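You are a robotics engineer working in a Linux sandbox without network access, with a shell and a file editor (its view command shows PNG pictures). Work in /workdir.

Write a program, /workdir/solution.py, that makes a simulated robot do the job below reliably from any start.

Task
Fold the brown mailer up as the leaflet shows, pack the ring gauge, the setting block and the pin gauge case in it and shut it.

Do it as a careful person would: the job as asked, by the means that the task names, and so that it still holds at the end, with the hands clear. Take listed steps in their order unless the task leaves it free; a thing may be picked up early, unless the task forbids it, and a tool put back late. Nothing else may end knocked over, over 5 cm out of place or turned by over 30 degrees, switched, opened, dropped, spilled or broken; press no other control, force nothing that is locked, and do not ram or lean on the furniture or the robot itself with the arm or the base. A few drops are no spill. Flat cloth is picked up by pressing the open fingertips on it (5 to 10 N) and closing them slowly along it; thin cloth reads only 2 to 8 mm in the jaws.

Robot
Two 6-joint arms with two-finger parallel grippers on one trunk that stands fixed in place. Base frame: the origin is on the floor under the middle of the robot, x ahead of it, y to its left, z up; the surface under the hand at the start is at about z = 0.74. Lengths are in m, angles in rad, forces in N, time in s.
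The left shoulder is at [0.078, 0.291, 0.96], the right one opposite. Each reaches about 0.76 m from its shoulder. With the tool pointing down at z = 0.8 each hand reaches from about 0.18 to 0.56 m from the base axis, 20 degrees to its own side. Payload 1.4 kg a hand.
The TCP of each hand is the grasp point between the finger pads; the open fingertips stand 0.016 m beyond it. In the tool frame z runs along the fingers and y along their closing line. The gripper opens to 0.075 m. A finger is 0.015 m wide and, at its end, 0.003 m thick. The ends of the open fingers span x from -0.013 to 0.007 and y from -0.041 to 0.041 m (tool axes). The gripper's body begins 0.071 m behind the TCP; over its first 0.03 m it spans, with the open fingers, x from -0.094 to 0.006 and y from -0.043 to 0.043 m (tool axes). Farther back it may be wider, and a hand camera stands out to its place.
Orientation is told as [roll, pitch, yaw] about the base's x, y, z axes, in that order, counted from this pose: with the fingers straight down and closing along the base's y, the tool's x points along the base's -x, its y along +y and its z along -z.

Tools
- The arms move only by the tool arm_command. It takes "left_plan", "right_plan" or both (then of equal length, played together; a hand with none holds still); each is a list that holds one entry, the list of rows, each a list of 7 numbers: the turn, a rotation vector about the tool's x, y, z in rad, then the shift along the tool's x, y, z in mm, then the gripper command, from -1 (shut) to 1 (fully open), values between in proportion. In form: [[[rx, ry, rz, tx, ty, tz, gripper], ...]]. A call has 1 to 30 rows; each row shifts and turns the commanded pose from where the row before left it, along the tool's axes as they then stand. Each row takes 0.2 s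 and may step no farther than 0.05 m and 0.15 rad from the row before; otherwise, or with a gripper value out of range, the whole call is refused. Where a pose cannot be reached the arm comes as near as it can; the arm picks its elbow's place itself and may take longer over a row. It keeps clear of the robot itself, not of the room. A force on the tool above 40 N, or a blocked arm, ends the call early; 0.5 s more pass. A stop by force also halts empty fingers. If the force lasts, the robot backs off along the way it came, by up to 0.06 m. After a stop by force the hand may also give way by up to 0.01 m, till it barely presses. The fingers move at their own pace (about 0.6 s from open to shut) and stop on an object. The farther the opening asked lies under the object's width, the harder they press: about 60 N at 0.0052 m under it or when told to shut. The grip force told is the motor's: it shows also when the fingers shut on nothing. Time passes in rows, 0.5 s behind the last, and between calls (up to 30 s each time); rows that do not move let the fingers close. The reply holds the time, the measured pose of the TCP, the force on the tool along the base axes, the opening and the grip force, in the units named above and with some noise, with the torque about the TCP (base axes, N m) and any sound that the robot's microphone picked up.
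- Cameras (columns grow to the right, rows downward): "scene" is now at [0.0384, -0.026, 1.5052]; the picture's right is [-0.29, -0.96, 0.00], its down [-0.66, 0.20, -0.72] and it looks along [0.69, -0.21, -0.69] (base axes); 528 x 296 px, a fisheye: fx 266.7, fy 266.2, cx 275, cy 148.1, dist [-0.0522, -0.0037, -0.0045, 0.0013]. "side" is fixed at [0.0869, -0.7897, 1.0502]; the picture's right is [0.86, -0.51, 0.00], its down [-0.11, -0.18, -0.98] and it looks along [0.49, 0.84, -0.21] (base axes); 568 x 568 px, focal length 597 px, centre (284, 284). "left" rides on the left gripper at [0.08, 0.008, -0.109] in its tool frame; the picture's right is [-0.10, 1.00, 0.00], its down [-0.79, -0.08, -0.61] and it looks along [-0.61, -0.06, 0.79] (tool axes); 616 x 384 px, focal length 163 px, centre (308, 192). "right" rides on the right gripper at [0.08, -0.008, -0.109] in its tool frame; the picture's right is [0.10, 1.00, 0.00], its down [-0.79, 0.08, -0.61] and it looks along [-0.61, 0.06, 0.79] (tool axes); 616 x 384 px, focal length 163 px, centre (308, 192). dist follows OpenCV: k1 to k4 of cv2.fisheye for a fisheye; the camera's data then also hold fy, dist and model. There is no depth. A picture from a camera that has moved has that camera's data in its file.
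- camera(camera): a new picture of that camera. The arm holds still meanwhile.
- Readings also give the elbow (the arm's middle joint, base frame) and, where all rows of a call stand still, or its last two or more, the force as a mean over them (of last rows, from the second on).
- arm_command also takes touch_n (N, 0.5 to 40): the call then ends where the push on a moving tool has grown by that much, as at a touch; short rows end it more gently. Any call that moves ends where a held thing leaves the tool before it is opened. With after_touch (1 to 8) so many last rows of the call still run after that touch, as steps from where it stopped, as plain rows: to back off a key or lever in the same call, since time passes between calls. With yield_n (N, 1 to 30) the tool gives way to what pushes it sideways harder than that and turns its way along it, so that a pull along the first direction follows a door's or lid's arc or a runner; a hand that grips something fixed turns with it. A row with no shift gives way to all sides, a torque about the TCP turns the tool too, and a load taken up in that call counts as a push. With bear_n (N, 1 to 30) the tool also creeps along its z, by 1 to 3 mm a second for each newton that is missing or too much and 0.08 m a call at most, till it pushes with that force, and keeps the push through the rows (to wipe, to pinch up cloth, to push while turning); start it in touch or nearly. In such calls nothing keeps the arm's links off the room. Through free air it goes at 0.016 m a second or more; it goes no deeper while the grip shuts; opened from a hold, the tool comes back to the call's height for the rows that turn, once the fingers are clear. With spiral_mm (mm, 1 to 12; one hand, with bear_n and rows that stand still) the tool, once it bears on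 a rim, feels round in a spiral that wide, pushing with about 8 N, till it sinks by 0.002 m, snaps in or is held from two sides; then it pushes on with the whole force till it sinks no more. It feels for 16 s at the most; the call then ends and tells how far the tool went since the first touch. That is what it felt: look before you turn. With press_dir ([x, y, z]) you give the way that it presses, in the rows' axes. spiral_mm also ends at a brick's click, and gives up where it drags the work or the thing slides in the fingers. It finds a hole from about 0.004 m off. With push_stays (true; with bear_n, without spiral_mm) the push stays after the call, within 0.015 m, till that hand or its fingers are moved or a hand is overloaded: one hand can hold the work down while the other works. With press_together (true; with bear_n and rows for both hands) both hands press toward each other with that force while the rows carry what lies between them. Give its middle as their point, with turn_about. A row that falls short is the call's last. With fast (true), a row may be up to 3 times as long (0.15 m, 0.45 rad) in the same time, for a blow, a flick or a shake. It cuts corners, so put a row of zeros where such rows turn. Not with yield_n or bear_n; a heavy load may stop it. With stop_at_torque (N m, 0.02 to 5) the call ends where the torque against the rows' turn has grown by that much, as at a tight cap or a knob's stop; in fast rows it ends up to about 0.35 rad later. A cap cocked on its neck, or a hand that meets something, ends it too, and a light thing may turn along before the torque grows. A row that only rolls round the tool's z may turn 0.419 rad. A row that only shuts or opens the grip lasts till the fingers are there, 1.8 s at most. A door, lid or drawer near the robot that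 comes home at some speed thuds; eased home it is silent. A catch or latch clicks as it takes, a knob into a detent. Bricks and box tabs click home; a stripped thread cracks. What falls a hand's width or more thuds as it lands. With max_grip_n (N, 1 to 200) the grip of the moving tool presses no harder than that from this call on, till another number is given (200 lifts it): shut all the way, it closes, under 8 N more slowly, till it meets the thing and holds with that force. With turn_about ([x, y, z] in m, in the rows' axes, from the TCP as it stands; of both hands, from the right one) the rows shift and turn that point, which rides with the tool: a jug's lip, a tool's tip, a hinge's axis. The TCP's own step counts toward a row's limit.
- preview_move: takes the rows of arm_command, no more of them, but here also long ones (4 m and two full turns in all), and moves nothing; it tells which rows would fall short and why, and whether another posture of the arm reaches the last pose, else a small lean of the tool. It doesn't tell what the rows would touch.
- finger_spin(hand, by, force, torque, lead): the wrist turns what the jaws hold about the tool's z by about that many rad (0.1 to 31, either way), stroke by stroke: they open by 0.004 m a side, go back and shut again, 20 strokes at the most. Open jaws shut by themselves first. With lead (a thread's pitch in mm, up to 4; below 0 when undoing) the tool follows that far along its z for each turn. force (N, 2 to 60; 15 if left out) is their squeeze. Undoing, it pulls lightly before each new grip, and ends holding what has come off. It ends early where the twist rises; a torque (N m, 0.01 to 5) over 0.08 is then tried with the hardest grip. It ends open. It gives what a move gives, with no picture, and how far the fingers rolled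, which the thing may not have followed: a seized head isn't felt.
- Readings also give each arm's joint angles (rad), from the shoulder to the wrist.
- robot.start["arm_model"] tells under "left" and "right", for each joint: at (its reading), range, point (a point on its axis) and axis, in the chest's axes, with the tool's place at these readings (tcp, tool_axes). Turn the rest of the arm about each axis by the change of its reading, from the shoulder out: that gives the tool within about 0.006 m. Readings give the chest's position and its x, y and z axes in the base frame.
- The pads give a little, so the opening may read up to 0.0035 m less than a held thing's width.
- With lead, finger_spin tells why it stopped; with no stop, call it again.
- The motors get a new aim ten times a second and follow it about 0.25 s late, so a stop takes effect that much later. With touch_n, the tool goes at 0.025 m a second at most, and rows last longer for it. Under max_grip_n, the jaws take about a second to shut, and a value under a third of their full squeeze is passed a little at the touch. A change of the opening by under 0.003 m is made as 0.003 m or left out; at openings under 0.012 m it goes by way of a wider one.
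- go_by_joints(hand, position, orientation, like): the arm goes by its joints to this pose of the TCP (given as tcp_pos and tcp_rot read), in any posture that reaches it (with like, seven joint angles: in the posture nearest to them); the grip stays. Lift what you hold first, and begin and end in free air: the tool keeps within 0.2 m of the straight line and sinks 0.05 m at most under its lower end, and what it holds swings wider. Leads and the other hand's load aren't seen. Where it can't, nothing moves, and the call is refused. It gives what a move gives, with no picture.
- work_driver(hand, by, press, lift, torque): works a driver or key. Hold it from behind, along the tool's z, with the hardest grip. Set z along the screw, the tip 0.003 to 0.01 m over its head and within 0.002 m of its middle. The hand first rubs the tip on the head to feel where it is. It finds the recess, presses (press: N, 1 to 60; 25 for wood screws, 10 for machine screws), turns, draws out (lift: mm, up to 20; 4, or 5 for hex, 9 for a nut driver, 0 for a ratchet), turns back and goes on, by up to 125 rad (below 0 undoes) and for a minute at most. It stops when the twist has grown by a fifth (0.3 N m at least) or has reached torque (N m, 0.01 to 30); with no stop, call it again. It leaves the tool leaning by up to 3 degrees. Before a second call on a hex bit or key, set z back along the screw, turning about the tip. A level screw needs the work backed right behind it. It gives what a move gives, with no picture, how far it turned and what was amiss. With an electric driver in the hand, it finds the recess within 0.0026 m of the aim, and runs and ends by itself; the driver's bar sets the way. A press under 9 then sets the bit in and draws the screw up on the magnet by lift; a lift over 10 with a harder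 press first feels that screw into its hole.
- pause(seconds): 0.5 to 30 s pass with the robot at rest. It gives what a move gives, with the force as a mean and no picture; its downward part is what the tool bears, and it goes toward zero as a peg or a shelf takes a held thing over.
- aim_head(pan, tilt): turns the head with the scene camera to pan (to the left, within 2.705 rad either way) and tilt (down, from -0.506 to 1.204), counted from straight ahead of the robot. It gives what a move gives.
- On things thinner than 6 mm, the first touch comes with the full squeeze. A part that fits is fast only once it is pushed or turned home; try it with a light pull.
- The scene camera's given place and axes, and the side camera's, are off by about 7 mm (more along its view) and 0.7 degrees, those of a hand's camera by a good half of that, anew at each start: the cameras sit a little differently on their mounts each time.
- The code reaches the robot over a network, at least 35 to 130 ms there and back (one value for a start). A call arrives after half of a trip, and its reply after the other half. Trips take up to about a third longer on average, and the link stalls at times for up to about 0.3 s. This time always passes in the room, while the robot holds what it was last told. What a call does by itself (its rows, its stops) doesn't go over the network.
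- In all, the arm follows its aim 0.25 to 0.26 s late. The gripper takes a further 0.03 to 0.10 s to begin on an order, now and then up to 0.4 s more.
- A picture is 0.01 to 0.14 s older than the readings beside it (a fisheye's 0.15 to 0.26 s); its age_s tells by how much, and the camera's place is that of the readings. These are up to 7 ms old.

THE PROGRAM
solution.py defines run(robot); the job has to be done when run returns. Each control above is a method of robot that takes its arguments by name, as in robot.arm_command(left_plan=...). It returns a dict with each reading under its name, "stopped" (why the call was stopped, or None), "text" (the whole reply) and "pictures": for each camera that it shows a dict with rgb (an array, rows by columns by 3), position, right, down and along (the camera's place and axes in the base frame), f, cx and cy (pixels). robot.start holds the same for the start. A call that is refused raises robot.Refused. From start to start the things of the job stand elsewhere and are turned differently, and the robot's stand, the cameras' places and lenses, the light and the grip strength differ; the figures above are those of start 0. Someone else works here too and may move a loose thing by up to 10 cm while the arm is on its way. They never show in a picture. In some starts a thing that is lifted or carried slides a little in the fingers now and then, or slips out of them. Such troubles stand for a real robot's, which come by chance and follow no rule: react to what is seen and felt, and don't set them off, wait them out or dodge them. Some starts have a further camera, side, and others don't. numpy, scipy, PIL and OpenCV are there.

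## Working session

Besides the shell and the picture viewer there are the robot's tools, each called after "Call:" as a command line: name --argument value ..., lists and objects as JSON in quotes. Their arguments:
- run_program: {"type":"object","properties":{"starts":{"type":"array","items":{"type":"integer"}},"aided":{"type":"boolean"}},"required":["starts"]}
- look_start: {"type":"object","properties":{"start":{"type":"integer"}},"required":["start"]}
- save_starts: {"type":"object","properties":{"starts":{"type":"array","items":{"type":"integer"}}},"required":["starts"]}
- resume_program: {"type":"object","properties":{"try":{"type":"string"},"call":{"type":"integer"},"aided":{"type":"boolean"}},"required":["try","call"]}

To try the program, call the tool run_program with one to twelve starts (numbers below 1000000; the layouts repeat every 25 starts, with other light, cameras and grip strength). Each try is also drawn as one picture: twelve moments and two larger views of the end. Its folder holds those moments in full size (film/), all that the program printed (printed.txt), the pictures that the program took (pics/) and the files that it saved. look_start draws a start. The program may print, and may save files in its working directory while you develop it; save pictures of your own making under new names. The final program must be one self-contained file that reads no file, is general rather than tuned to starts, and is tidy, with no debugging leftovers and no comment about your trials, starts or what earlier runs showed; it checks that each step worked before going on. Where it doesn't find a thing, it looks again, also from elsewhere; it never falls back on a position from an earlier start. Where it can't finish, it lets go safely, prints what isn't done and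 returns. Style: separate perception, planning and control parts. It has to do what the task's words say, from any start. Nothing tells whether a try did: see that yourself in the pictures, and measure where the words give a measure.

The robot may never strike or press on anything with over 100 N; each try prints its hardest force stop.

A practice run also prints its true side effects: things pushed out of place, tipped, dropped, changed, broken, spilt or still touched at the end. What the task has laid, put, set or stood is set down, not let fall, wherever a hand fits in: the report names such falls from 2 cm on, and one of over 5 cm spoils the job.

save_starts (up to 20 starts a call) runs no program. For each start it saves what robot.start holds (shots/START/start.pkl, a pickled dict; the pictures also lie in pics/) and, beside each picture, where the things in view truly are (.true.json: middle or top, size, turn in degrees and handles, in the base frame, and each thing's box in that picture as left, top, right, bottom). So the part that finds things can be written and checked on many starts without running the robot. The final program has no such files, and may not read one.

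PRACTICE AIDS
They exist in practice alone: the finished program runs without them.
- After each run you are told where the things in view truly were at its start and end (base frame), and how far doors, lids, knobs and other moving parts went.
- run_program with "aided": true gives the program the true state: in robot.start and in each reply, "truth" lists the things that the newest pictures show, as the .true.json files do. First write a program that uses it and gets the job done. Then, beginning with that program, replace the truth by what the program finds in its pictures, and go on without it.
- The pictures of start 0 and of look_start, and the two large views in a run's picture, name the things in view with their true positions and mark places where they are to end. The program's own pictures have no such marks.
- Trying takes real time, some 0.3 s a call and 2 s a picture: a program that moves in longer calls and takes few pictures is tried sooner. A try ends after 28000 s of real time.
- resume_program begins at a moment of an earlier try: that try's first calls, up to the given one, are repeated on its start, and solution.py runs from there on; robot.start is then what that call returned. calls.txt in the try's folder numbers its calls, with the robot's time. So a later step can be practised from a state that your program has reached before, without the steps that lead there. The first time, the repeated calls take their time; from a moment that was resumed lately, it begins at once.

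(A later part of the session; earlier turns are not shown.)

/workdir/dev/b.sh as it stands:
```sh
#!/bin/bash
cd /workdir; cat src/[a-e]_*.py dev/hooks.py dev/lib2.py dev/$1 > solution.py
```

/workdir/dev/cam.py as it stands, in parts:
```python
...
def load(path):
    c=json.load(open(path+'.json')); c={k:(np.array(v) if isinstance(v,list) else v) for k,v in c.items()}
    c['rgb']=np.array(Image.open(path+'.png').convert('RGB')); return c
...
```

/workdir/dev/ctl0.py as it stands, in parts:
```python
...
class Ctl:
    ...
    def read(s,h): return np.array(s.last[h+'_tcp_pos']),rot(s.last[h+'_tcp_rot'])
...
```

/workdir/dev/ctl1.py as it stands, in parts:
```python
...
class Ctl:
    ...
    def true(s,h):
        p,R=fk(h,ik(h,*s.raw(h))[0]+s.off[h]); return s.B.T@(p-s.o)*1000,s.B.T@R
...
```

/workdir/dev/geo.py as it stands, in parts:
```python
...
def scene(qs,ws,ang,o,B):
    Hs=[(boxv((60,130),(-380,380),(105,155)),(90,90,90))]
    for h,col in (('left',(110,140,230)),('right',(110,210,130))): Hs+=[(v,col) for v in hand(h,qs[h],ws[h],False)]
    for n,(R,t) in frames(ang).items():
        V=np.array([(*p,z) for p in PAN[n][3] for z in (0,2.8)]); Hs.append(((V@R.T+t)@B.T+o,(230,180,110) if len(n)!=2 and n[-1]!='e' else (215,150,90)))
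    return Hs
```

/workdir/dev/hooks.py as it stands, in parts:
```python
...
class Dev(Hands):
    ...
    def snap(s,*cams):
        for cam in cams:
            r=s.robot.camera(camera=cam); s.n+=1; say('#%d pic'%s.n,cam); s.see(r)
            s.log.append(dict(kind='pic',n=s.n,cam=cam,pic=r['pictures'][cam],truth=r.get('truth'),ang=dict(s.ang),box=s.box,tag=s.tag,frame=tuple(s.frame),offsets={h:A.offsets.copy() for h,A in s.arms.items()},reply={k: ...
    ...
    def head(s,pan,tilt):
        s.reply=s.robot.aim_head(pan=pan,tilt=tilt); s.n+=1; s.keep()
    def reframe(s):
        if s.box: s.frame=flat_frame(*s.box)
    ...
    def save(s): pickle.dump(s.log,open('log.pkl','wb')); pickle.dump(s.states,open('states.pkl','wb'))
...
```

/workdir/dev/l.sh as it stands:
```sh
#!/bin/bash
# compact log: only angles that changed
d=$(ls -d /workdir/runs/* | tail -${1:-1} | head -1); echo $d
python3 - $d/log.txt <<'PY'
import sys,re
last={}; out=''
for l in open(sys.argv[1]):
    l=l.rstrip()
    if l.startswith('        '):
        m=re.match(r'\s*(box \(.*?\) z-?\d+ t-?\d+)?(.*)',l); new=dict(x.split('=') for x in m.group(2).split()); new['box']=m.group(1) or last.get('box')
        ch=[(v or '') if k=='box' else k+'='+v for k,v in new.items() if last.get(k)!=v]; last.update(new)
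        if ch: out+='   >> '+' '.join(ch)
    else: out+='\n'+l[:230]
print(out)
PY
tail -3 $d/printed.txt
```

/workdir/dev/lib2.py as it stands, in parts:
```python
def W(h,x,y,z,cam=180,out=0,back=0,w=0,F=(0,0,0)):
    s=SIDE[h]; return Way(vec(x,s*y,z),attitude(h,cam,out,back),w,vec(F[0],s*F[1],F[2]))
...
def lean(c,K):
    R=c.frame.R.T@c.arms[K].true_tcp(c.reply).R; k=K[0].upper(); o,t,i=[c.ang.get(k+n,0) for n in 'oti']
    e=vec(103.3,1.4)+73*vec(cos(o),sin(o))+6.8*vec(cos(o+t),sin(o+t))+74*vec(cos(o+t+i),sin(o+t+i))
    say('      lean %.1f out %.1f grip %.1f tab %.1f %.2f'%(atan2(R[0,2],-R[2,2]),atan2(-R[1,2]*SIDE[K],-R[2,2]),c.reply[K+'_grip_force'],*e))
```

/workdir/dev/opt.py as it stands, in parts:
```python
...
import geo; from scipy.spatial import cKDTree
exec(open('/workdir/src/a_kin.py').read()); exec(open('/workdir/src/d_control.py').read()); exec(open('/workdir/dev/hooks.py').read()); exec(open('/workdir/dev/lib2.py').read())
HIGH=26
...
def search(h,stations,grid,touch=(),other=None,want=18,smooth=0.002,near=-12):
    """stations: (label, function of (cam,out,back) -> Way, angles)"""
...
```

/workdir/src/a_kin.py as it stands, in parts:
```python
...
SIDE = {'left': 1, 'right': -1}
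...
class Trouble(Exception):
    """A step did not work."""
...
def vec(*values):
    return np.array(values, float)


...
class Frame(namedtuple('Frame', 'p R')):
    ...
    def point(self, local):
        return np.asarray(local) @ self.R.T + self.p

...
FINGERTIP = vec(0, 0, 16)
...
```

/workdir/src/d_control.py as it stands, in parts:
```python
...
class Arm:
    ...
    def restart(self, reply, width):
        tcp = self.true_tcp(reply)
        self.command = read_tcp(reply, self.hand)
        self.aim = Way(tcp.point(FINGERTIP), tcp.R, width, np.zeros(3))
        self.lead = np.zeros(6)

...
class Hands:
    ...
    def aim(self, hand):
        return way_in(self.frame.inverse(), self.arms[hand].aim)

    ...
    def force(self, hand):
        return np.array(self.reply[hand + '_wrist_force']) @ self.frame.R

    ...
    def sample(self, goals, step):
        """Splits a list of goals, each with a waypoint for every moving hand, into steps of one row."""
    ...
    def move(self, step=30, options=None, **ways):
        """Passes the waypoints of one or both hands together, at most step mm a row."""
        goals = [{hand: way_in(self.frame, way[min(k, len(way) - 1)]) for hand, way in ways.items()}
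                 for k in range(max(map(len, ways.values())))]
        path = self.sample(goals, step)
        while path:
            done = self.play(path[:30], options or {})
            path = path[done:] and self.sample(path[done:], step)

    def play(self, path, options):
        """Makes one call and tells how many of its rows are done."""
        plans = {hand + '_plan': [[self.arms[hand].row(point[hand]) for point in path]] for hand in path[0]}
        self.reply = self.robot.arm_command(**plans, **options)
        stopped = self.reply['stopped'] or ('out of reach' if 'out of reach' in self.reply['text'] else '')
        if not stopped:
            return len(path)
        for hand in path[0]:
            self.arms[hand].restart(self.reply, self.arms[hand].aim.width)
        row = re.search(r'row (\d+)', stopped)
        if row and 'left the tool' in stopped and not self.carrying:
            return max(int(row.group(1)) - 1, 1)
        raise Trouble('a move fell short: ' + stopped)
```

```bash
cd /workdir/dev; ./l.sh
```

```text
/workdir/runs/067_start2
   >> F=91 B=87 Lfe=90 Lo=90 Lt=92 Li=87 Lw=2 Rfe=92 Rbe=93 Rt=1 box (374 4 -3) z0 t0
restored /workdir/runs/066_start2/states.pkl 177
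#178 443s grab | l (5 100 26) err(2 1 -1) F(-3 1 1) w20.4
#179 445s grab | l (5 100 26) err(0 0 -3) F(0 0 13) w8.7   >> Li=88
#180 447s unlock | r (3 -98 12) err(0 -2 -2) F(-2 -2 2) w29.8   >> Rfe=89 Rbe=89 box (374 4 -3) z1 t0
#181 449s unlock | r (-20 -110 100) err(1 0 1) F(1 0 -2) w29.8   >> Rw=1
#182 451s unlock | r (-12 -200 110) err(-3 -2 0) F(3 1 0) w44.5   >> box (375 4 -3) z1 t0
#183 452s curl | r (-12 -239 14) err(-3 -2 -2) F(0 0 1) w44.5
#184 455s curl | r (-12 -232 6) err(-7 1 -2) F(-2 -7 1) w45.1   >> box (375 5 -3) z1 t0
#185 460s curl | r (-12 -166 85) err(-5 -2 -2) F(-4 -3 1) w44.7   >> Ro=10 Rt=55 Ri=14
#186 463s curl | r (-12 -237 62) err(1 -1 2) F(0 1 -3) w44.5   >> Rt=25 Ri=1
#187 466s roll | r (-2 -268 18) err(1 -2 2) F(-3 2 2) w0.0   >> Lid=-18
#188 467s roll | r (-2 -230 16) err(-2 0 1) F(4 -2 -2) w0.0
#189 470s roll | r (-2 -182 68) err(-1 -1 0) F(3 -2 -2) w0.0   >> Lt=93 Ro=23 Rt=42 Ri=6 box (375 5 -3) z2 t1
#190 471s roll | r (-2 -159 91) err(0 -1 2) F(0 -1 -2) w44.5   >> Ro=54 box (375 5 -3) z1 t1
#191 474s roll | r (-2 -111 103) err(-1 -2 -2) F(-2 -3 0) w71.9   >> Rfe=90 Ro=89 Rt=37 Ri=5
#192 476s roll | r (-2 -84 76) err(-3 -9 -4) F(-2 -3 2) w71.7   >> Lt=92 Rbe=90 Ro=90 Rt=85 Ri=10 box (375 5 -3) z1 t0
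#193 478s roll | r (-2 -94 42) err(-2 -9 -3) F(0 1 4) w72.1   >> Rt=100 Ri=40 box (375 5 -3) z0 t0
#194 480s roll | r (26 -96 30) err(-3 6 0) F(0 0 3) w72.1   >> B=88 Rt=99
      lean 39.7 out -1.5 grip 0.0 tab 47.7 17.66
#195 483s press | r (26 -96 20) err(-5 -1 -5) F(0 1 20) w72.2   >> Rt=98 Ri=50
      lean 39.5 out -3.4 grip 1.2 tab 57.8 10.37
#196 484s press | r (26 -104 20) err(-6 1 -5) F(1 3 16) w50.2   >> Ro=89 Ri=64
      lean 39.2 out -2.8 grip 0.1 tab 73.7 3.47
#197 512s press | r (26 -108 20) err(-5 9 -5) F(2 2 14) w35.9   >> Lt=93 Ro=90 Rt=90 Ri=73
      lean 38.8 out 0.7 grip 5.3 tab 75.5 3.25
#198 513s press | r (26 -108 20) err(-6 9 -5) F(0 0 17) w35.9
      lean 38.7 out 0.6 grip 5.7 tab 75.5 3.25
#199 514s press | r (26 -108 20) err(-6 8 -6) F(1 1 18) w35.9
      lean 38.6 out 0.6 grip 5.5 tab 75.5 3.25
#200 515s press | r (26 -108 20) err(-7 8 -7) F(-1 1 21) w34.3
      lean 38.4 out 0.6 grip 6.9 tab 75.5 3.29
#201 516s press | r (26 -108 20) err(-8 7 -7) F(0 -1 23) w34.2   >> Ri=74
      lean 38.3 out 0.6 grip 7.0 tab 75.6 3.25
#202 517s press | r (26 -108 20) err(-8 7 -7) F(1 0 24) w34.2
      lean 38.4 out 0.4 grip 7.1 tab 75.6 3.25
#203 518s press | r (18 -101 12) err(0 0 0) F(1 1 26) w34.2
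   !! #203 ["right hand out of reach, approached as far as the arm can: row 1 (row 1: the arm would meet the robot's body; "]
TROUBLE a move fell short: out of reach
#204 pic left
#205 pic right
#206 pic side
```

```bash
cd /workdir/dev; cat > exp21.py <<'E'
def experiment(c):
    c.reframe(); c.guard=25; K,H='right','left'; c.tag='pinch'
    def Q(w,z,x=10,y=100,Fz=0,b=24,out=0,Fy=0): return W(K,x,y,z,180,out,b,w,(0,Fy,-Fz))
    c.move(5,**{K:[Q(72,20,y=84)]}); lean(c,K)
    for w in (56,40,30,20,12,0,0):
        c.move(3,**{K:[Q(w,18,y=min(100,105-w/2))]*2}); lean(c,K)
    c.move(4,**{K:[Q(30,20,y=104)]*2}); lean(c,K); c.snap(K)
E
./b.sh exp21.py
```

```text
(no output)
```

Call:
resume_program --try "067_start2" --call 193 --aided true

```text
start 2: the program ran to its end; ended at 493 s after 13 calls; force stops 0; side effects: mailer left side is still touched; mailer left inner is still touched; picture: runs/068_start2/film.png
truly, at the start (base frame, m): brown mailer middle [0.389, 0.031, 0.741], turned -88.0 degrees; ring gauge middle [0.727, 0.368, 0.748], turned -105.0 degrees; brown mailer inside top [0.393, 0.031, 0.743], turned -88.0 degrees; setting block middle [0.535, 0.274, 0.748], turned 149.0 degrees; pin gauge case middle [0.511, -0.377, 0.748], turned -105.0 degrees; brown mailer right front ear middle [0.297, -0.1, 0.741], turned to -0.0 degrees (shut 90.0, open 0.0); brown mailer front wall middle [0.292, 0.027, 0.741], turned to 0.0 degrees (shut 90.0, open 0.0); brown mailer right outer wall middle [0.394, -0.109, 0.741], turned to -0.0 degrees (shut 90.0, open 0.0); brown mailer right wall top middle [0.396, -0.149, 0.741], turned to 0.0 degrees (shut 90.0, open 0.0); brown mailer right inner wall middle [0.397, -0.188, 0.741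], turned to 0.0 degrees (shut 90.0, open 0.0); brown mailer right back ear middle [0.491, -0.093, 0.741], turned to 0.0 degrees (shut 90.0, open 0.0); brown mailer left front ear middle [0.288, 0.155, 0.741], turned to -0.0 degrees (shut 90.0, open 0.0); brown mailer back wall middle [0.488, 0.034, 0.741], turned to -0.0 degrees (shut 90.0, open 0.0); brown mailer left inner wall middle [0.382, 0.25, 0.741], turned to 0.0 degrees (shut 90.0, open 0.0); brown mailer left outer wall middle [0.385, 0.171, 0.741], turned to 0.0 degrees (shut 90.0, open 0.0); brown mailer left wall top middle [0.383, 0.211, 0.741], turned to 0.0 degrees (shut 90.0, open 0.0)
truly, at the end (base frame, m): brown mailer middle [0.376, 0.007, 0.742], turned -93.0 degrees; ring gauge middle [0.727, 0.368, 0.748], turned -105.0 degrees; brown mailer inside top [0.38, 0.006, 0.743], turned -93.0 degrees; setting block middle [0.535, 0.274, 0.748], turned 149.0 degrees; pin gauge case middle [0.511, -0.377, 0.748], turned -105.0 degrees; brown mailer left inner wall middle [0.38, 0.104, 0.778], turned to 87.6 degrees (shut 90.0, open 0.0); brown mailer left outer wall middle [0.381, 0.11, 0.778], turned to 89.7 degrees (shut 90.0, open 0.0); brown mailer right outer wall middle [0.37, -0.097, 0.778], turned to 89.9 degrees (shut 90.0, open 0.0); brown mailer right inner wall middle [0.371, -0.089, 0.781], turned to 109.6 degrees (shut 90.0, open 0.0); brown mailer left front ear middle [0.347, 0.108, 0.776], turned to 89.6 degrees (shut 90.0, open 0.0); brown mailer right front ear middle [0.337, -0.092, 0.776], turned to 89.6 degrees (shut 90.0, open 0.0); brown mailer left wall top middle [0.381, 0.107, 0.814], turned to 92.8 degrees (shut 90.0, open 0.0); brown mailer left back ear middle [0.416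, 0.105, 0.778], turned to 89.5 degrees (shut 90.0, open 0.0); brown mailer right back ear middle [0.406, -0.095, 0.778], turned to 89.6 degrees (shut 90.0, open 0.0); brown mailer right wall top middle [0.371, -0.093, 0.816], turned to 69.3 degrees (shut 90.0, open 0.0); brown mailer front wall middle [0.315, 0.01, 0.778], turned to 90.6 degrees (shut 90.0, open 0.0)
truly, parts that move: brown mailer right front ear turns from 90 (shut) to 0 (open) degrees: -0 at the start, -0 to 92.3 on the way, 89.6 at the end; brown mailer front wall turns from 90 (shut) to 0 (open) degrees: 0 at the start, 0 to 91.2 on the way, 90.6 at the end; brown mailer right outer wall turns from 90 (shut) to 0 (open) degrees: -0 at the start, -0.1 to 90.3 on the way, 89.9 at the end; brown mailer right wall top turns from 90 (shut) to 0 (open) degrees: 0 at the start, 0 to 99.5 on the way, 69.3 at the end; brown mailer right inner wall turns from 90 (shut) to 0 (open) degrees: 0 at the start, 0 to 110.3 on the way, 109.6 at the end; brown mailer right back ear turns from 90 (shut) to 0 (open) degrees: 0 at the start, 0 to 92.7 on the way, 89.6 at the end; brown mailer left front ear turns from 90 (shut) to 0 (open) degrees: -0 at the start, -0 to 90 on the way, 89.6 at the end; brown mailer back wall turns from 90 (shut) to 0 (open) degrees: -0 at the start, -0 to 87.6 on the way, 87 at the end
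```

```bash
cd /workdir/dev; ./l.sh
```

```text
/workdir/runs/068_start2
   >> F=91 B=87 Lfe=90 Lo=90 Lt=92 Li=88 Rfe=90 Rbe=90 Ro=90 Rt=100 Ri=40 box (375 5 -3) z0 t0
restored /workdir/runs/067_start2/states.pkl 193
#194 480s pinch | r (10 -84 20) err(2 6 3) F(-2 -1 1) w72.1   >> B=88 Ro=88 Rt=96 Ri=33
      lean 24.3 out 1.6 grip 0.6 tab 40.2 28.13
#195 481s pinch | r (12 -79 18) err(0 0 0) F(0 1 0) w54.6
   !! #195 ['stopped in row 4 (right hand): the held thing left the tool; the commanded pose is now the measured one']   >> Rbe=89 Ro=89 Rt=97 Ri=44 box (375 4 -3) z1 t0
#196 482s pinch | r (10 -77 18) err(1 -1 -1) F(2 1 0) w54.2   >> Rt=98 box (375 4 -3) z0 t0
      lean 24.1 out -0.1 grip 1.3 tab 50.5 16.83
#197 484s pinch | r (10 -85 18) err(1 -1 -2) F(2 2 -2) w39.3   >> Lt=93 Rbe=90 Ri=57 box (375 5 -3) z1 t0
      lean 24.4 out -0.4 grip 1.1 tab 65.1 7.12
#198 485s pinch | r (10 -90 18) err(1 0 -3) F(2 1 -2) w28.6   >> Rt=97 Ri=66 box (375 7 -3) z1 t0
      lean 24.1 out -0.1 grip 4.1 tab 74.6 3.32
#199 486s pinch | r (11 -93 18) err(0 0 0) F(1 0 0) w19.4
   !! #199 ['stopped in row 3 (right hand): the held thing left the tool; the commanded pose is now the measured one']   >> Li=87 Rt=78 Ri=93 box (376 7 -3) z1 t1
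#200 487s pinch | r (10 -95 18) err(1 2 1) F(-1 -2 -1) w19.2   >> box (376 7 -3) z2 t1
      lean 24.1 out 0.4 grip 6.6 tab 84.5 3.12
#201 489s pinch | r (12 -97 17) err(0 0 0) F(0 0 -1) w11.1
   !! #201 ['stopped in row 3 (right hand): the held thing left the tool; the commanded pose is now the measured one']   >> Li=88 Ro=90 Rt=69 Ri=109 box (376 8 -3) z1 t0
#202 489s pinch | r (10 -99 18) err(1 2 -1) F(1 -1 -2) w11.1   >> box (376 7 -3) z1 t0
      lean 24.3 out 0.1 grip 4.3 tab 94.4 2.85
#203 490s pinch | r (10 -100 18) err(2 1 0) F(2 3 0) w8.3   >> B=87 Rt=70 Ri=110
      lean 24.2 out 0.0 grip 52.5 tab 97.0 2.75
#204 492s pinch | r (10 -100 18) err(2 1 0) F(2 2 0) w8.3
      lean 24.2 out 0.0 grip 53.1 tab 97.0 2.75
#205 493s pinch | r (10 -104 20) err(-2 -1 -1) F(3 3 -1) w30.1   >> Rt=69
      lean 23.8 out -0.2 grip 0.1 tab 95.5 2.83
#206 pic right   >> Lbe=90
```

```bash
cd /workdir/dev; cat > exp21.py <<'E'
def experiment(c):
    c.reframe(); c.guard=25; K,H='right','left'; c.tag='press'
    def Q(w,z,x=38,y=110,Fz=0,b=36,out=-4,Fy=0): return W(K,x,y,z,180,out,b,w,(0,Fy,-Fz))
    c.move(4,**{K:[Q(30,22,14,105,b=27),Q(36,28)]}); lean(c,K); c.arms[K].contact=vec(6,0,-62)
    c.move(3,**{K:[Q(36,19),Q(36,17,Fz=10),Q(36,17,Fz=10)]}); lean(c,K)
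    c.move(3,dict(max_grip_n=8),**{K:[Q(0,17,Fz=10)]*8}); lean(c,K)
    for F in np.arange(12,37,2):
        c.move(3,**{K:[Q(0,17,Fz=F)]*2}); lean(c,K)
        if 'click' in c.reply['text']: break
    c.move(4,dict(max_grip_n=200),**{K:[Q(40,17,Fz=10),Q(40,30)]}); c.arms[K].contact=FINGERTIP
    a=c.aim(H); c.move(5,left=[a._replace(force=vec(0,0,0)),a._replace(force=vec(0,0,0),width=40)])
    c.move(15,**{h:[W(h,10,102,60,180,0,28,40),W(h,-10,110,120,180,0,20,40),W(h,-20,280,160,180,10,10,40)] for h in SIDE}); c.head(0,1.1); c.snap('scene','side')
E
./b.sh exp21.py
```

```text
(no output)
```

Call:
resume_program --try "068_start2" --call 204 --aided true

```text
start 2: the program ran to its end; ended at 536 s after 22 calls; force stops 0; side effects: none; picture: runs/069_start2/film.png
truly, at the start (base frame, m): brown mailer middle [0.389, 0.031, 0.741], turned -88.0 degrees; ring gauge middle [0.727, 0.368, 0.748], turned -105.0 degrees; brown mailer inside top [0.393, 0.031, 0.743], turned -88.0 degrees; setting block middle [0.535, 0.274, 0.748], turned 149.0 degrees; pin gauge case middle [0.511, -0.377, 0.748], turned -105.0 degrees; brown mailer right front ear middle [0.297, -0.1, 0.741], turned to -0.0 degrees (shut 90.0, open 0.0); brown mailer front wall middle [0.292, 0.027, 0.741], turned to 0.0 degrees (shut 90.0, open 0.0); brown mailer right outer wall middle [0.394, -0.109, 0.741], turned to -0.0 degrees (shut 90.0, open 0.0); brown mailer right wall top middle [0.396, -0.149, 0.741], turned to 0.0 degrees (shut 90.0, open 0.0); brown mailer right inner wall middle [0.397, -0.188, 0.741], turned to 0.0 degrees (shut 90.0, open 0.0); brown mailer right back ear middle [0.491, -0.093, 0.741], turned to 0.0 degrees (shut 90.0, open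 0.0); brown mailer left front ear middle [0.288, 0.155, 0.741], turned to -0.0 degrees (shut 90.0, open 0.0); brown mailer back wall middle [0.488, 0.034, 0.741], turned to -0.0 degrees (shut 90.0, open 0.0); brown mailer left inner wall middle [0.382, 0.25, 0.741], turned to 0.0 degrees (shut 90.0, open 0.0); brown mailer left outer wall middle [0.385, 0.171, 0.741], turned to 0.0 degrees (shut 90.0, open 0.0); brown mailer left wall top middle [0.383, 0.211, 0.741], turned to 0.0 degrees (shut 90.0, open 0.0)
truly, at the end (base frame, m): brown mailer middle [0.396, -0.008, 0.741], turned -91.0 degrees; ring gauge middle [0.727, 0.368, 0.748], turned -105.0 degrees; brown mailer inside top [0.4, -0.008, 0.743], turned -91.0 degrees; setting block middle [0.535, 0.274, 0.748], turned 149.0 degrees; pin gauge case middle [0.511, -0.377, 0.748], turned -105.0 degrees; brown mailer left lid wing middle [0.477, 0.11, 0.872], turned to 2.3 degrees (shut 90.0, open 0.0); brown mailer right lid wing middle [0.472, -0.129, 0.872], turned to 1.1 degrees (shut 90.0, open 0.0); brown mailer right wall top middle [0.394, -0.108, 0.814], turned to 92.7 degrees (shut 90.0, open 0.0); brown mailer left wall top middle [0.398, 0.092, 0.814], turned to 90.8 degrees (shut 90.0, open 0.0); brown mailer right front ear middle [0.361, -0.107, 0.776], turned to 89.6 degrees (shut 90.0, open 0.0); brown mailer right outer wall middle [0.394, -0.111, 0.778], turned to 89.6 degrees (shut 90.0, open 0.0); brown mailer right inner wall middle [0.394, -0.104, 0.778], turned to 86.7 degrees (shut 90.0, open 0.0); brown mailer right back ear middle [0.428, -0.109, 0.777], turned to 89.5 degrees (shut 90.0, open 0.0); brown mailer left outer wall middle [0.398, 0.096, 0.778], turned to 89.6 degrees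 (shut 90.0, open 0.0); brown mailer left front ear middle [0.365, 0.093, 0.776], turned to 89.6 degrees (shut 90.0, open 0.0); brown mailer left inner wall middle [0.398, 0.088, 0.778], turned to 88.7 degrees (shut 90.0, open 0.0)
truly, parts that move: brown mailer right front ear turns from 90 (shut) to 0 (open) degrees: -0 at the start, -0 to 90 on the way, 89.6 at the end; brown mailer front wall turns from 90 (shut) to 0 (open) degrees: 0 at the start, 0 to 90.7 on the way, 90.6 at the end; brown mailer right outer wall turns from 90 (shut) to 0 (open) degrees: -0 at the start, -0 to 90.3 on the way, 89.6 at the end; brown mailer right wall top turns from 90 (shut) to 0 (open) degrees: 0 at the start, 0 to 99.5 on the way, 92.7 at the end; brown mailer right inner wall turns from 90 (shut) to 0 (open) degrees: 0 at the start, 0 to 110.3 on the way, 86.7 at the end; brown mailer right back ear turns from 90 (shut) to 0 (open) degrees: 0 at the start, 0 to 90 on the way, 89.5 at the end; brown mailer left front ear turns from 90 (shut) to 0 (open) degrees: -0 at the start, -0 to 89.9 on the way, 89.6 at the end; brown mailer back wall turns from 90 (shut) to 0 (open) degrees: -0 at the start, -0 to 88.2 on the way, 88.2 at the end
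```

```bash
cd /workdir/dev; ./l.sh; python3 - <<'E'
from PIL import Image
import glob
d=sorted(glob.glob('/workdir/runs/*'))[-1]
a=Image.open(sorted(glob.glob(d+'/pics/*scene.png'))[-1]).convert('RGB').crop((150,60,400,260)).resize((875,700),Image.LANCZOS)
b=Image.open(sorted(glob.glob(d+'/pics/*side.png'))[-1]).convert('RGB').crop((180,170,500,490)).resize((700,700),Image.LANCZOS)
W=Image.new('RGB',(1575,700)); W.paste(a,(0,0)); W.paste(b,(875,0)); W.save('/tmp/a.png')
E
```

```text
/workdir/runs/069_start2
   >> F=91 Lfe=90 Lbe=90 Lo=90 Lt=93 Li=88 Rfe=90 Rbe=90 Ro=90 Rt=70 Ri=110 box (376 7 -3) z1 t0
restored /workdir/runs/068_start2/states.pkl 204
#205 494s press | r (38 -110 28) err(-1 -2 -2) F(-1 0 0) w36.0   >> Rt=69 Rw=1 box (376 6 -3) z1 t0
      lean 35.8 out -4.4 grip 0.0 tab 95.5 2.84
#206 497s press | r (38 -110 17) err(-2 -4 -1) F(-3 -2 16) w36.4   >> Rt=70 Ri=109
      lean 36.0 out -4.6 grip 1.3 tab 95.5 2.80
#207 511s press | r (38 -110 17) err(-3 6 -4) F(0 -1 12) w9.2
   !! #207 ['heard: click, click']   >> B=88 Rt=87 Ri=94 box (376 6 -3) z0 t0
      lean 35.6 out -1.2 grip 22.3 tab 97.0 0.75
#208 512s press | r (38 -110 17) err(-3 6 -4) F(0 1 12) w9.2
      lean 35.6 out -1.2 grip 22.6 tab 97.0 0.75
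#209 513s press | r (38 -110 17) err(-3 6 -4) F(-1 0 15) w9.2
      lean 35.6 out -1.3 grip 22.6 tab 96.9 0.75
#210 514s press | r (38 -110 17) err(-3 6 -5) F(-3 0 18) w9.2
      lean 35.5 out -1.3 grip 22.4 tab 96.9 0.75
#211 515s press | r (38 -110 17) err(-3 6 -5) F(-2 -1 19) w9.2
      lean 35.5 out -1.4 grip 22.7 tab 96.9 0.75
#212 516s press | r (38 -110 17) err(-3 5 -5) F(-3 0 22) w9.2
      lean 35.4 out -1.5 grip 21.8 tab 97.0 0.74
#213 517s press | r (38 -110 17) err(-4 5 -5) F(-2 -1 23) w9.2
      lean 35.3 out -1.5 grip 23.0 tab 97.0 0.74
#214 518s press | r (38 -110 17) err(-6 3 -8) F(-2 -1 24) w9.2   >> Ri=93
      lean 35.0 out -1.8 grip 22.7 tab 97.0 0.72
#215 519s press | r (38 -110 17) err(-7 1 -10) F(-2 -1 28) w9.2
      lean 34.7 out -2.2 grip 22.9 tab 97.0 0.71
#216 520s press | r (38 -110 17) err(-8 1 -11) F(-2 -1 27) w9.2
      lean 34.6 out -2.3 grip 22.4 tab 97.0 0.69
#217 521s press | r (38 -110 17) err(-8 1 -11) F(-3 -1 30) w9.2   >> Rt=88
      lean 34.5 out -2.5 grip 22.5 tab 96.9 0.65
#218 522s press | r (38 -110 17) err(-8 0 -11) F(-2 0 30) w9.2   >> Ri=92
      lean 34.5 out -2.5 grip 22.5 tab 97.0 0.59
#219 523s press | r (38 -110 17) err(-8 0 -12) F(-3 -1 32) w9.2   >> Rt=89 Ri=91
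      lean 34.5 out -2.5 grip 22.5 tab 97.0 0.49
#220 524s press | r (38 -110 17) err(-9 0 -12) F(-3 -1 34) w9.2   >> Rt=90 Ri=90
      lean 34.5 out -2.7 grip 22.0 tab 97.0 0.35
#221 527s press | r (38 -110 30) err(-2 -3 -2) F(1 1 -2) w40.5   >> Lt=92 Rt=93 Ri=87 box (376 4 -3) z1 t0
#222 530s press | l (3 97 26) err(29 -12 27) F(-1 0 0) w39.8   >> Lt=91 Li=89 Lw=2 box (396 -8 -1) z0 t0
#223 534s press | l (-20 280 160) err(17 -9 23) F(-4 -2 -2) w39.8 | r (-20 -280 160) err(1 -1 2) F(0 0 0) w40.5
#225 pic scene
#226 pic side
```

View /tmp/a.png

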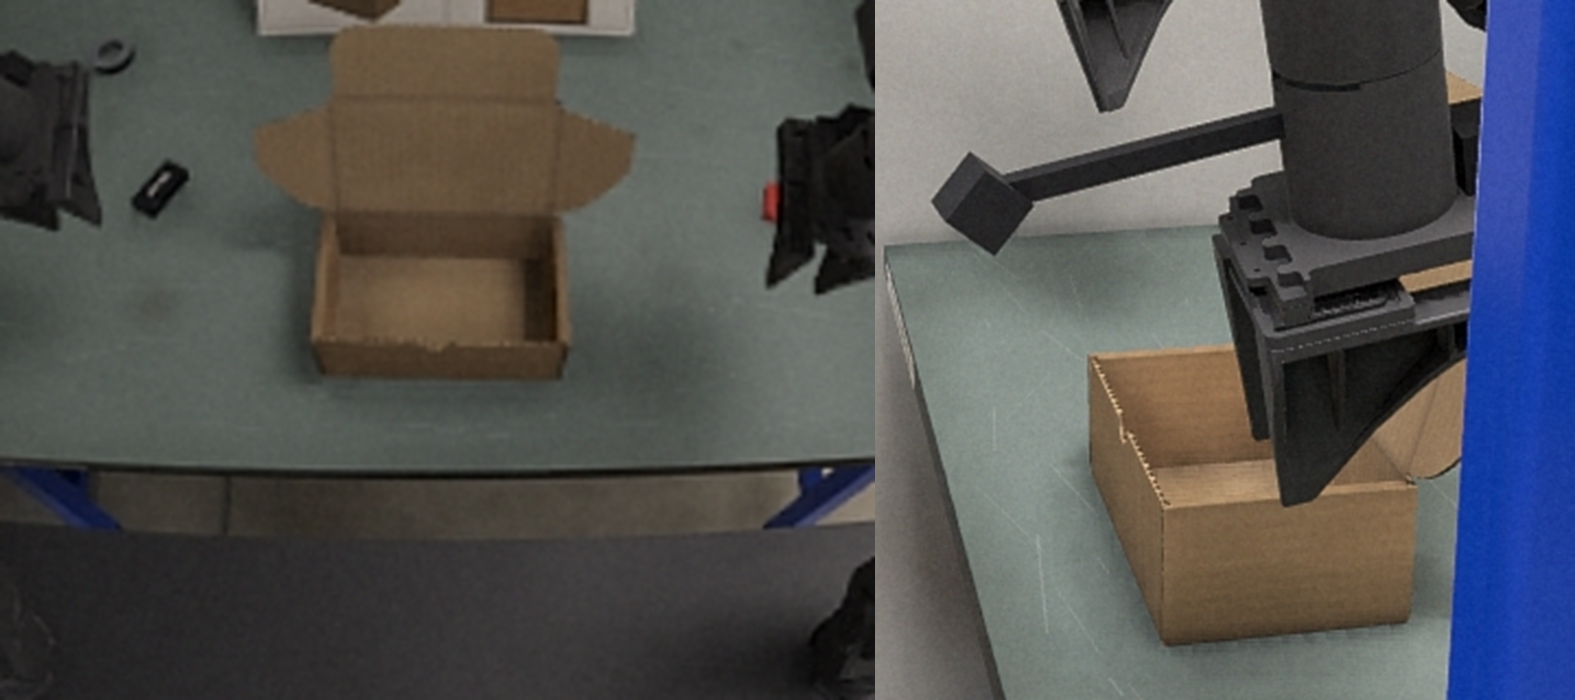

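```bash
cd /workdir; python3 - <<'E'
import re
s=open('src/d_control.py').read()
old=s[s.index("        path = self.sample(goals, step)\n        while path:"):]
new='''        path = self.sample(goals, step)
        while path:
            aims = {hand: arm.aim for hand, arm in self.arms.items() if hand not in ways}
            done = self.play(path[:30], options or {})
            for hand, aim in aims.items():
                if aim.force.any() and not self.arms[hand].aim.force.any():
                    self.play(self.sample([{hand: aim}], 10), {})
            path = path[done:] and self.sample(path[done:], step)

    def play(self, path, options):
        """Makes one call and tells how many of its rows are done. A stop slackens both arms."""
        plans = {hand + '_plan': [[self.arms[hand].row(point[hand]) for point in path]] for hand in path[0]}
        self.reply = self.robot.arm_command(**plans, **options)
        stopped = self.reply['stopped'] or ('out of reach' if 'out of reach' in self.reply['text'] else '')
        if not stopped:
            return len(path)
        for arm in self.arms.values():
            arm.restart(self.reply, arm.aim.width)
        row = re.search(r'row (\\d+)', stopped)
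        if row and 'left the tool' in stopped and not self.carrying:
            return max(int(row.group(1)) - 1, 1)
        raise Trouble('a move fell short: ' + stopped)
'''
open('src/d_control.py','w').write(s.replace(old,new))
E
python3 - <<'E'
import pickle,json,glob,numpy as np
for k in range(25):
    T={}
    for f in glob.glob('/workdir/shots/%d/pics/*.true.json'%k):
        t=json.load(open(f)); T.update({x['name']:x for x in (t['things'] if isinstance(t,dict) else t)})
    out='%2d'%k
    for n in ('brown mailer','ring gauge','setting block','pin gauge case'):
        if n in T:
            c=np.array(T[n]['centre'])*1000; y=(T[n]['yaw']+(180 if n[0]=='b' else 90))%180-90
            out+=' | %s %4d %4d %3d'%(n[0],c[0],c[1],y)+('' if n[0]=='b' else ' r%d'%np.hypot(c[0]-60,abs(c[1])-300))
        else: out+=' | %s ?'%n[0]
    print(out)
E
cat runs/063_start2/printed.txt | head -5; grep -rh "someone\|Someone\|moved" runs/*/printed.txt runs/*/calls.txt | sort | uniq -c | head
```

```text
 0 | b  406  -30  22 | r  526  323 -11 r466 | s  338  319 -43 r278 | p  623 -304  59 r563
 1 | b  306    0 -18 | r  392  327 -48 r333 | s  501  241 -22 r444 | p  315 -308  -1 r255
 2 | b  389   31   2 | r  727  368  75 r670 | s  535  274 -31 r475 | p  511 -377  75 r457
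 3 | b  349   -5  -8 | r  485  338 -25 r426 | s  506  159 -65 r467 | p  476 -406  40 r429
 4 | b  376   -2   8 | r  260  260  88 r203 | s  438  394 -36 r389 | p  447 -426  24 r406
 5 | b  328 -159  17 | r  256  138 -80 r254 | s  552  188  57 r504 | p  271 -491  21 r284
 6 | b  417   23 -13 | r  493  340  89 r434 | s  592  166  24 r548 | p  382 -516  33 r387
 7 | b  375  -25  11 | r  448  342 -44 r390 | s  659  227 -54 r603 | p  626 -335   2 r567
 8 | b  291   31 -21 | r  487  234  42 r432 | s  495  388  28 r443 | p  470 -290 -21 r410
 9 | b  318   57  -6 | r  341  346 -25 r284 | s  521  230 -82 r466 | p  502 -295 -27 r442
10 | b  293   13 -14 | r  480  149  -7 r446 | s  461  264   1 r402 | p  285 -409 -36 r250
11 | b  269 -123   9 | r  284  201 -77 r244 | s  534  247  56 r476 | p  467 -393 -24 r417
12 | b  433   38  -1 | r  609  238 -23 r552 | s  329  373  63 r278 | p  402 -363  47 r347
13 | b  347 -122  31 | r  390  222  10 r339 | s  577  155 -33 r536 | p  522 -357  54 r465
14 | b  433   25  -6 | r  622  319  59 r562 | s  663  247   9 r605 | p  735 -171   7 r687
15 | b  351  -77  -7 | r  504  277  35 r444 | s  526  120 -56 r499 | p  555 -375 -76 r500
16 | b  319  -98   7 | r  524  288   7 r464 | s  594  107 -22 r567 | p  521 -351 -48 r463
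17 | b  283  -13 -24 | r  468  212 -81 r417 | s  477  145   6 r444 | p  487 -472  -3 r460
18 | b  253   26  -6 | r  449  208  -2 r399 | s  383  268 -70 r324 | p  441 -376  38 r388
19 | b  288 -125  -4 | r  483   92  23 r471 | s  433  211  20 r383 | p  445 -594 -13 r484
20 | b  426  -46  -1 | r  549  441  81 r508 | s  466  324 -71 r406 | p  500 -381  76 r447
21 | b  297   47  -4 | r  275  379  48 r229 | s  522  422 -12 r477 | p  458 -261  69 r399
22 | b  369   27   3 | r  666  331 -60 r606 | s  262  249   6 r208 | p  513 -418  66 r468
23 | b  363  -86  26 | r  329  267 -50 r271 | s  493  252 -77 r435 | p  323 -384  88 r276
24 | b  438  -43 -32 | r  644  222  23 r589 | s  509  366  55 r453 | p  510 -505 -21 r494
```

```bash
cd /workdir; ls; ls src dev; cat src/a_kin.py
```

```text
dev
pics
runs
shots
solution.py
src
start0
dev:
b.sh
calfit.py
cam.py
ctl0.py
ctl1.py
dry.py
exp1.py
exp10.py
exp11.py
exp12.py
exp13.py
exp14.py
exp15.py
exp16.py
exp17.py
exp18.py
exp19.py
exp2.py
exp20.py
exp21.py
exp3.py
exp4.py
exp5.py
exp6.py
exp7.py
exp8.py
exp9.py
exp_cal.py
exp_ear.py
exp_flap.py
exp_walls.py
fit_005_start2.pkl
fit_005_start3.pkl
flatfit.py
geo.py
handview.py
hooks.py
kin.py
l.sh
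last.sh
layouts.py
lib2.py
mean.npy
opt.py
probe.py
probe_an.py
s_.py
sheet.py
side.py
srch.py
stiff.py
stiff2.py

src:
a_kin.py
d_control.py
"""Folds the brown mailer, packs the three gauges into it and shuts it.

Lengths are in mm and angles in degrees unless a name says otherwise. The "table frame" is the base frame
lowered to the table top. The "box frame" lies under the middle of the mailer's base, x toward the lid.
"""
import re
from collections import namedtuple

import cv2
import numpy as np
from scipy.ndimage import map_coordinates
from scipy.optimize import least_squares
from scipy.spatial.transform import Rotation

TABLE_Z = 0.74
SIDE = {'left': 1, 'right': -1}
OTHER = {'left': 'right', 'right': 'left'}


class Trouble(Exception):
    """A step did not work."""


# ----------------------------------------------------------------------------------------------------------------
# Geometry of the robot
# ----------------------------------------------------------------------------------------------------------------

def vec(*values):
    return np.array(values, float)


def turn(axis, degrees):
    """Rotation matrix about a coordinate axis (0, 1 or 2)."""
    c, s = np.cos(np.radians(degrees)), np.sin(np.radians(degrees))
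    i, j = (axis + 1) % 3, (axis + 2) % 3
    matrix = np.eye(3)
    matrix[i, i], matrix[i, j], matrix[j, i], matrix[j, j] = c, -s, s, c
    return matrix


def sin(degrees):
    return np.sin(np.radians(degrees))


def cos(degrees):
    return np.cos(np.radians(degrees))


def atan2(y, x):
    return np.degrees(np.arctan2(y, x))


def to_table(point_m):
    return (np.array(point_m, float) - [0, 0, TABLE_Z]) * 1000


class Frame(namedtuple('Frame', 'p R')):
    """A position with its axes."""

    def point(self, local):
        return np.asarray(local) @ self.R.T + self.p

    def local(self, point):
        return (np.asarray(point) - self.p) @ self.R

    def then(self, inner):
        return Frame(self.point(inner.p), self.R @ inner.R)

    def inverse(self):
        return Frame(-self.p @ self.R, self.R.T)


def flat_frame(x, y, yaw):
    return Frame(vec(x, y, 0), turn(2, yaw))


TOOL_DOWN = np.diag([-1.0, 1.0, -1.0])
FINGERTIP = vec(0, 0, 16)
SHOULDER_LINK, UPPER_ARM, FOREARM, WRIST_LINK, FOREARM_BEND = 20.0, 264.0, 252.24, 74.0, 13.76
WRIST_TO_TCP = vec(44, 0, 166.3)
JOINT_LOW = vec(-148, -88, 2, -88, 2, -118)
JOINT_HIGH = vec(173, 118, 175, 88, 178, 118)


def shoulder(hand):
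    return vec(60, 300 * SIDE[hand], 220)


def forward(hand, q):
    """The TCP's frame for six joint angles."""
    s, pitch, fore = SIDE[hand], q[1] + q[2] + q[3], q[1] + q[2] - FOREARM_BEND
    swing = turn(2, -s * q[0])
    out = SHOULDER_LINK + UPPER_ARM * sin(q[1]) + FOREARM * sin(fore) + WRIST_LINK * sin(pitch)
    up = UPPER_ARM * cos(q[1]) + FOREARM * cos(fore) + WRIST_LINK * cos(pitch)
    axes = swing @ turn(1, pitch) @ turn(0, -s * (q[4] - 90)) @ turn(2, -s * q[5])
    return Frame(shoulder(hand) + swing @ [out, 0, up] + axes @ WRIST_TO_TCP, axes)


def inverse(hand, tcp):
    """The joint angles for a TCP frame, and how far they are from the nearest limit (negative: out of reach)."""
    s, wrist = SIDE[hand], tcp.p - tcp.R @ WRIST_TO_TCP - shoulder(hand)
    swing = atan2(wrist[1], wrist[0])
    axes = turn(2, -swing) @ tcp.R
    pitch = atan2(axes[0, 2], axes[2, 2]) % 360
    out = np.hypot(wrist[0], wrist[1]) - SHOULDER_LINK - WRIST_LINK * sin(pitch)
    up = wrist[2] - WRIST_LINK * cos(pitch)
    reach = np.hypot(out, up)
    elbow = np.degrees(np.arccos(np.clip((reach ** 2 - UPPER_ARM ** 2 - FOREARM ** 2) / (2 * UPPER_ARM * FOREARM), -1, 1)))
    lift = atan2(out, up) - atan2(FOREARM * sin(elbow), UPPER_ARM + FOREARM * cos(elbow))
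    bend = np.degrees(np.arcsin(np.clip(-axes[1, 2], -1, 1)))
    q = vec(-s * swing, lift, elbow + FOREARM_BEND, pitch - lift - elbow - FOREARM_BEND, 90 - s * bend,
            -s * atan2(axes[1, 0], axes[1, 1]))
    return q, min((q - JOINT_LOW).min(), (JOINT_HIGH - q).min(), (UPPER_ARM + FOREARM - reach) / 2)


def read_tcp(reply, hand):
    axes = Rotation.from_euler('xyz', reply[hand + '_tcp_rot']).as_matrix() @ TOOL_DOWN
    return Frame(to_table(reply[hand + '_tcp_pos']), axes)


def attitude(hand, camera=180, out=0, back=0):
    """Tool axes. camera: where the hand's camera stands (180 toward the robot, 90 toward the hand's own side);
    out and back: how far the hand leans to its own side and toward the robot."""
    s = SIDE[hand]
    return turn(0, -s * out) @ turn(1, -back) @ turn(2, s * (camera - 180)) @ TOOL_DOWN
```

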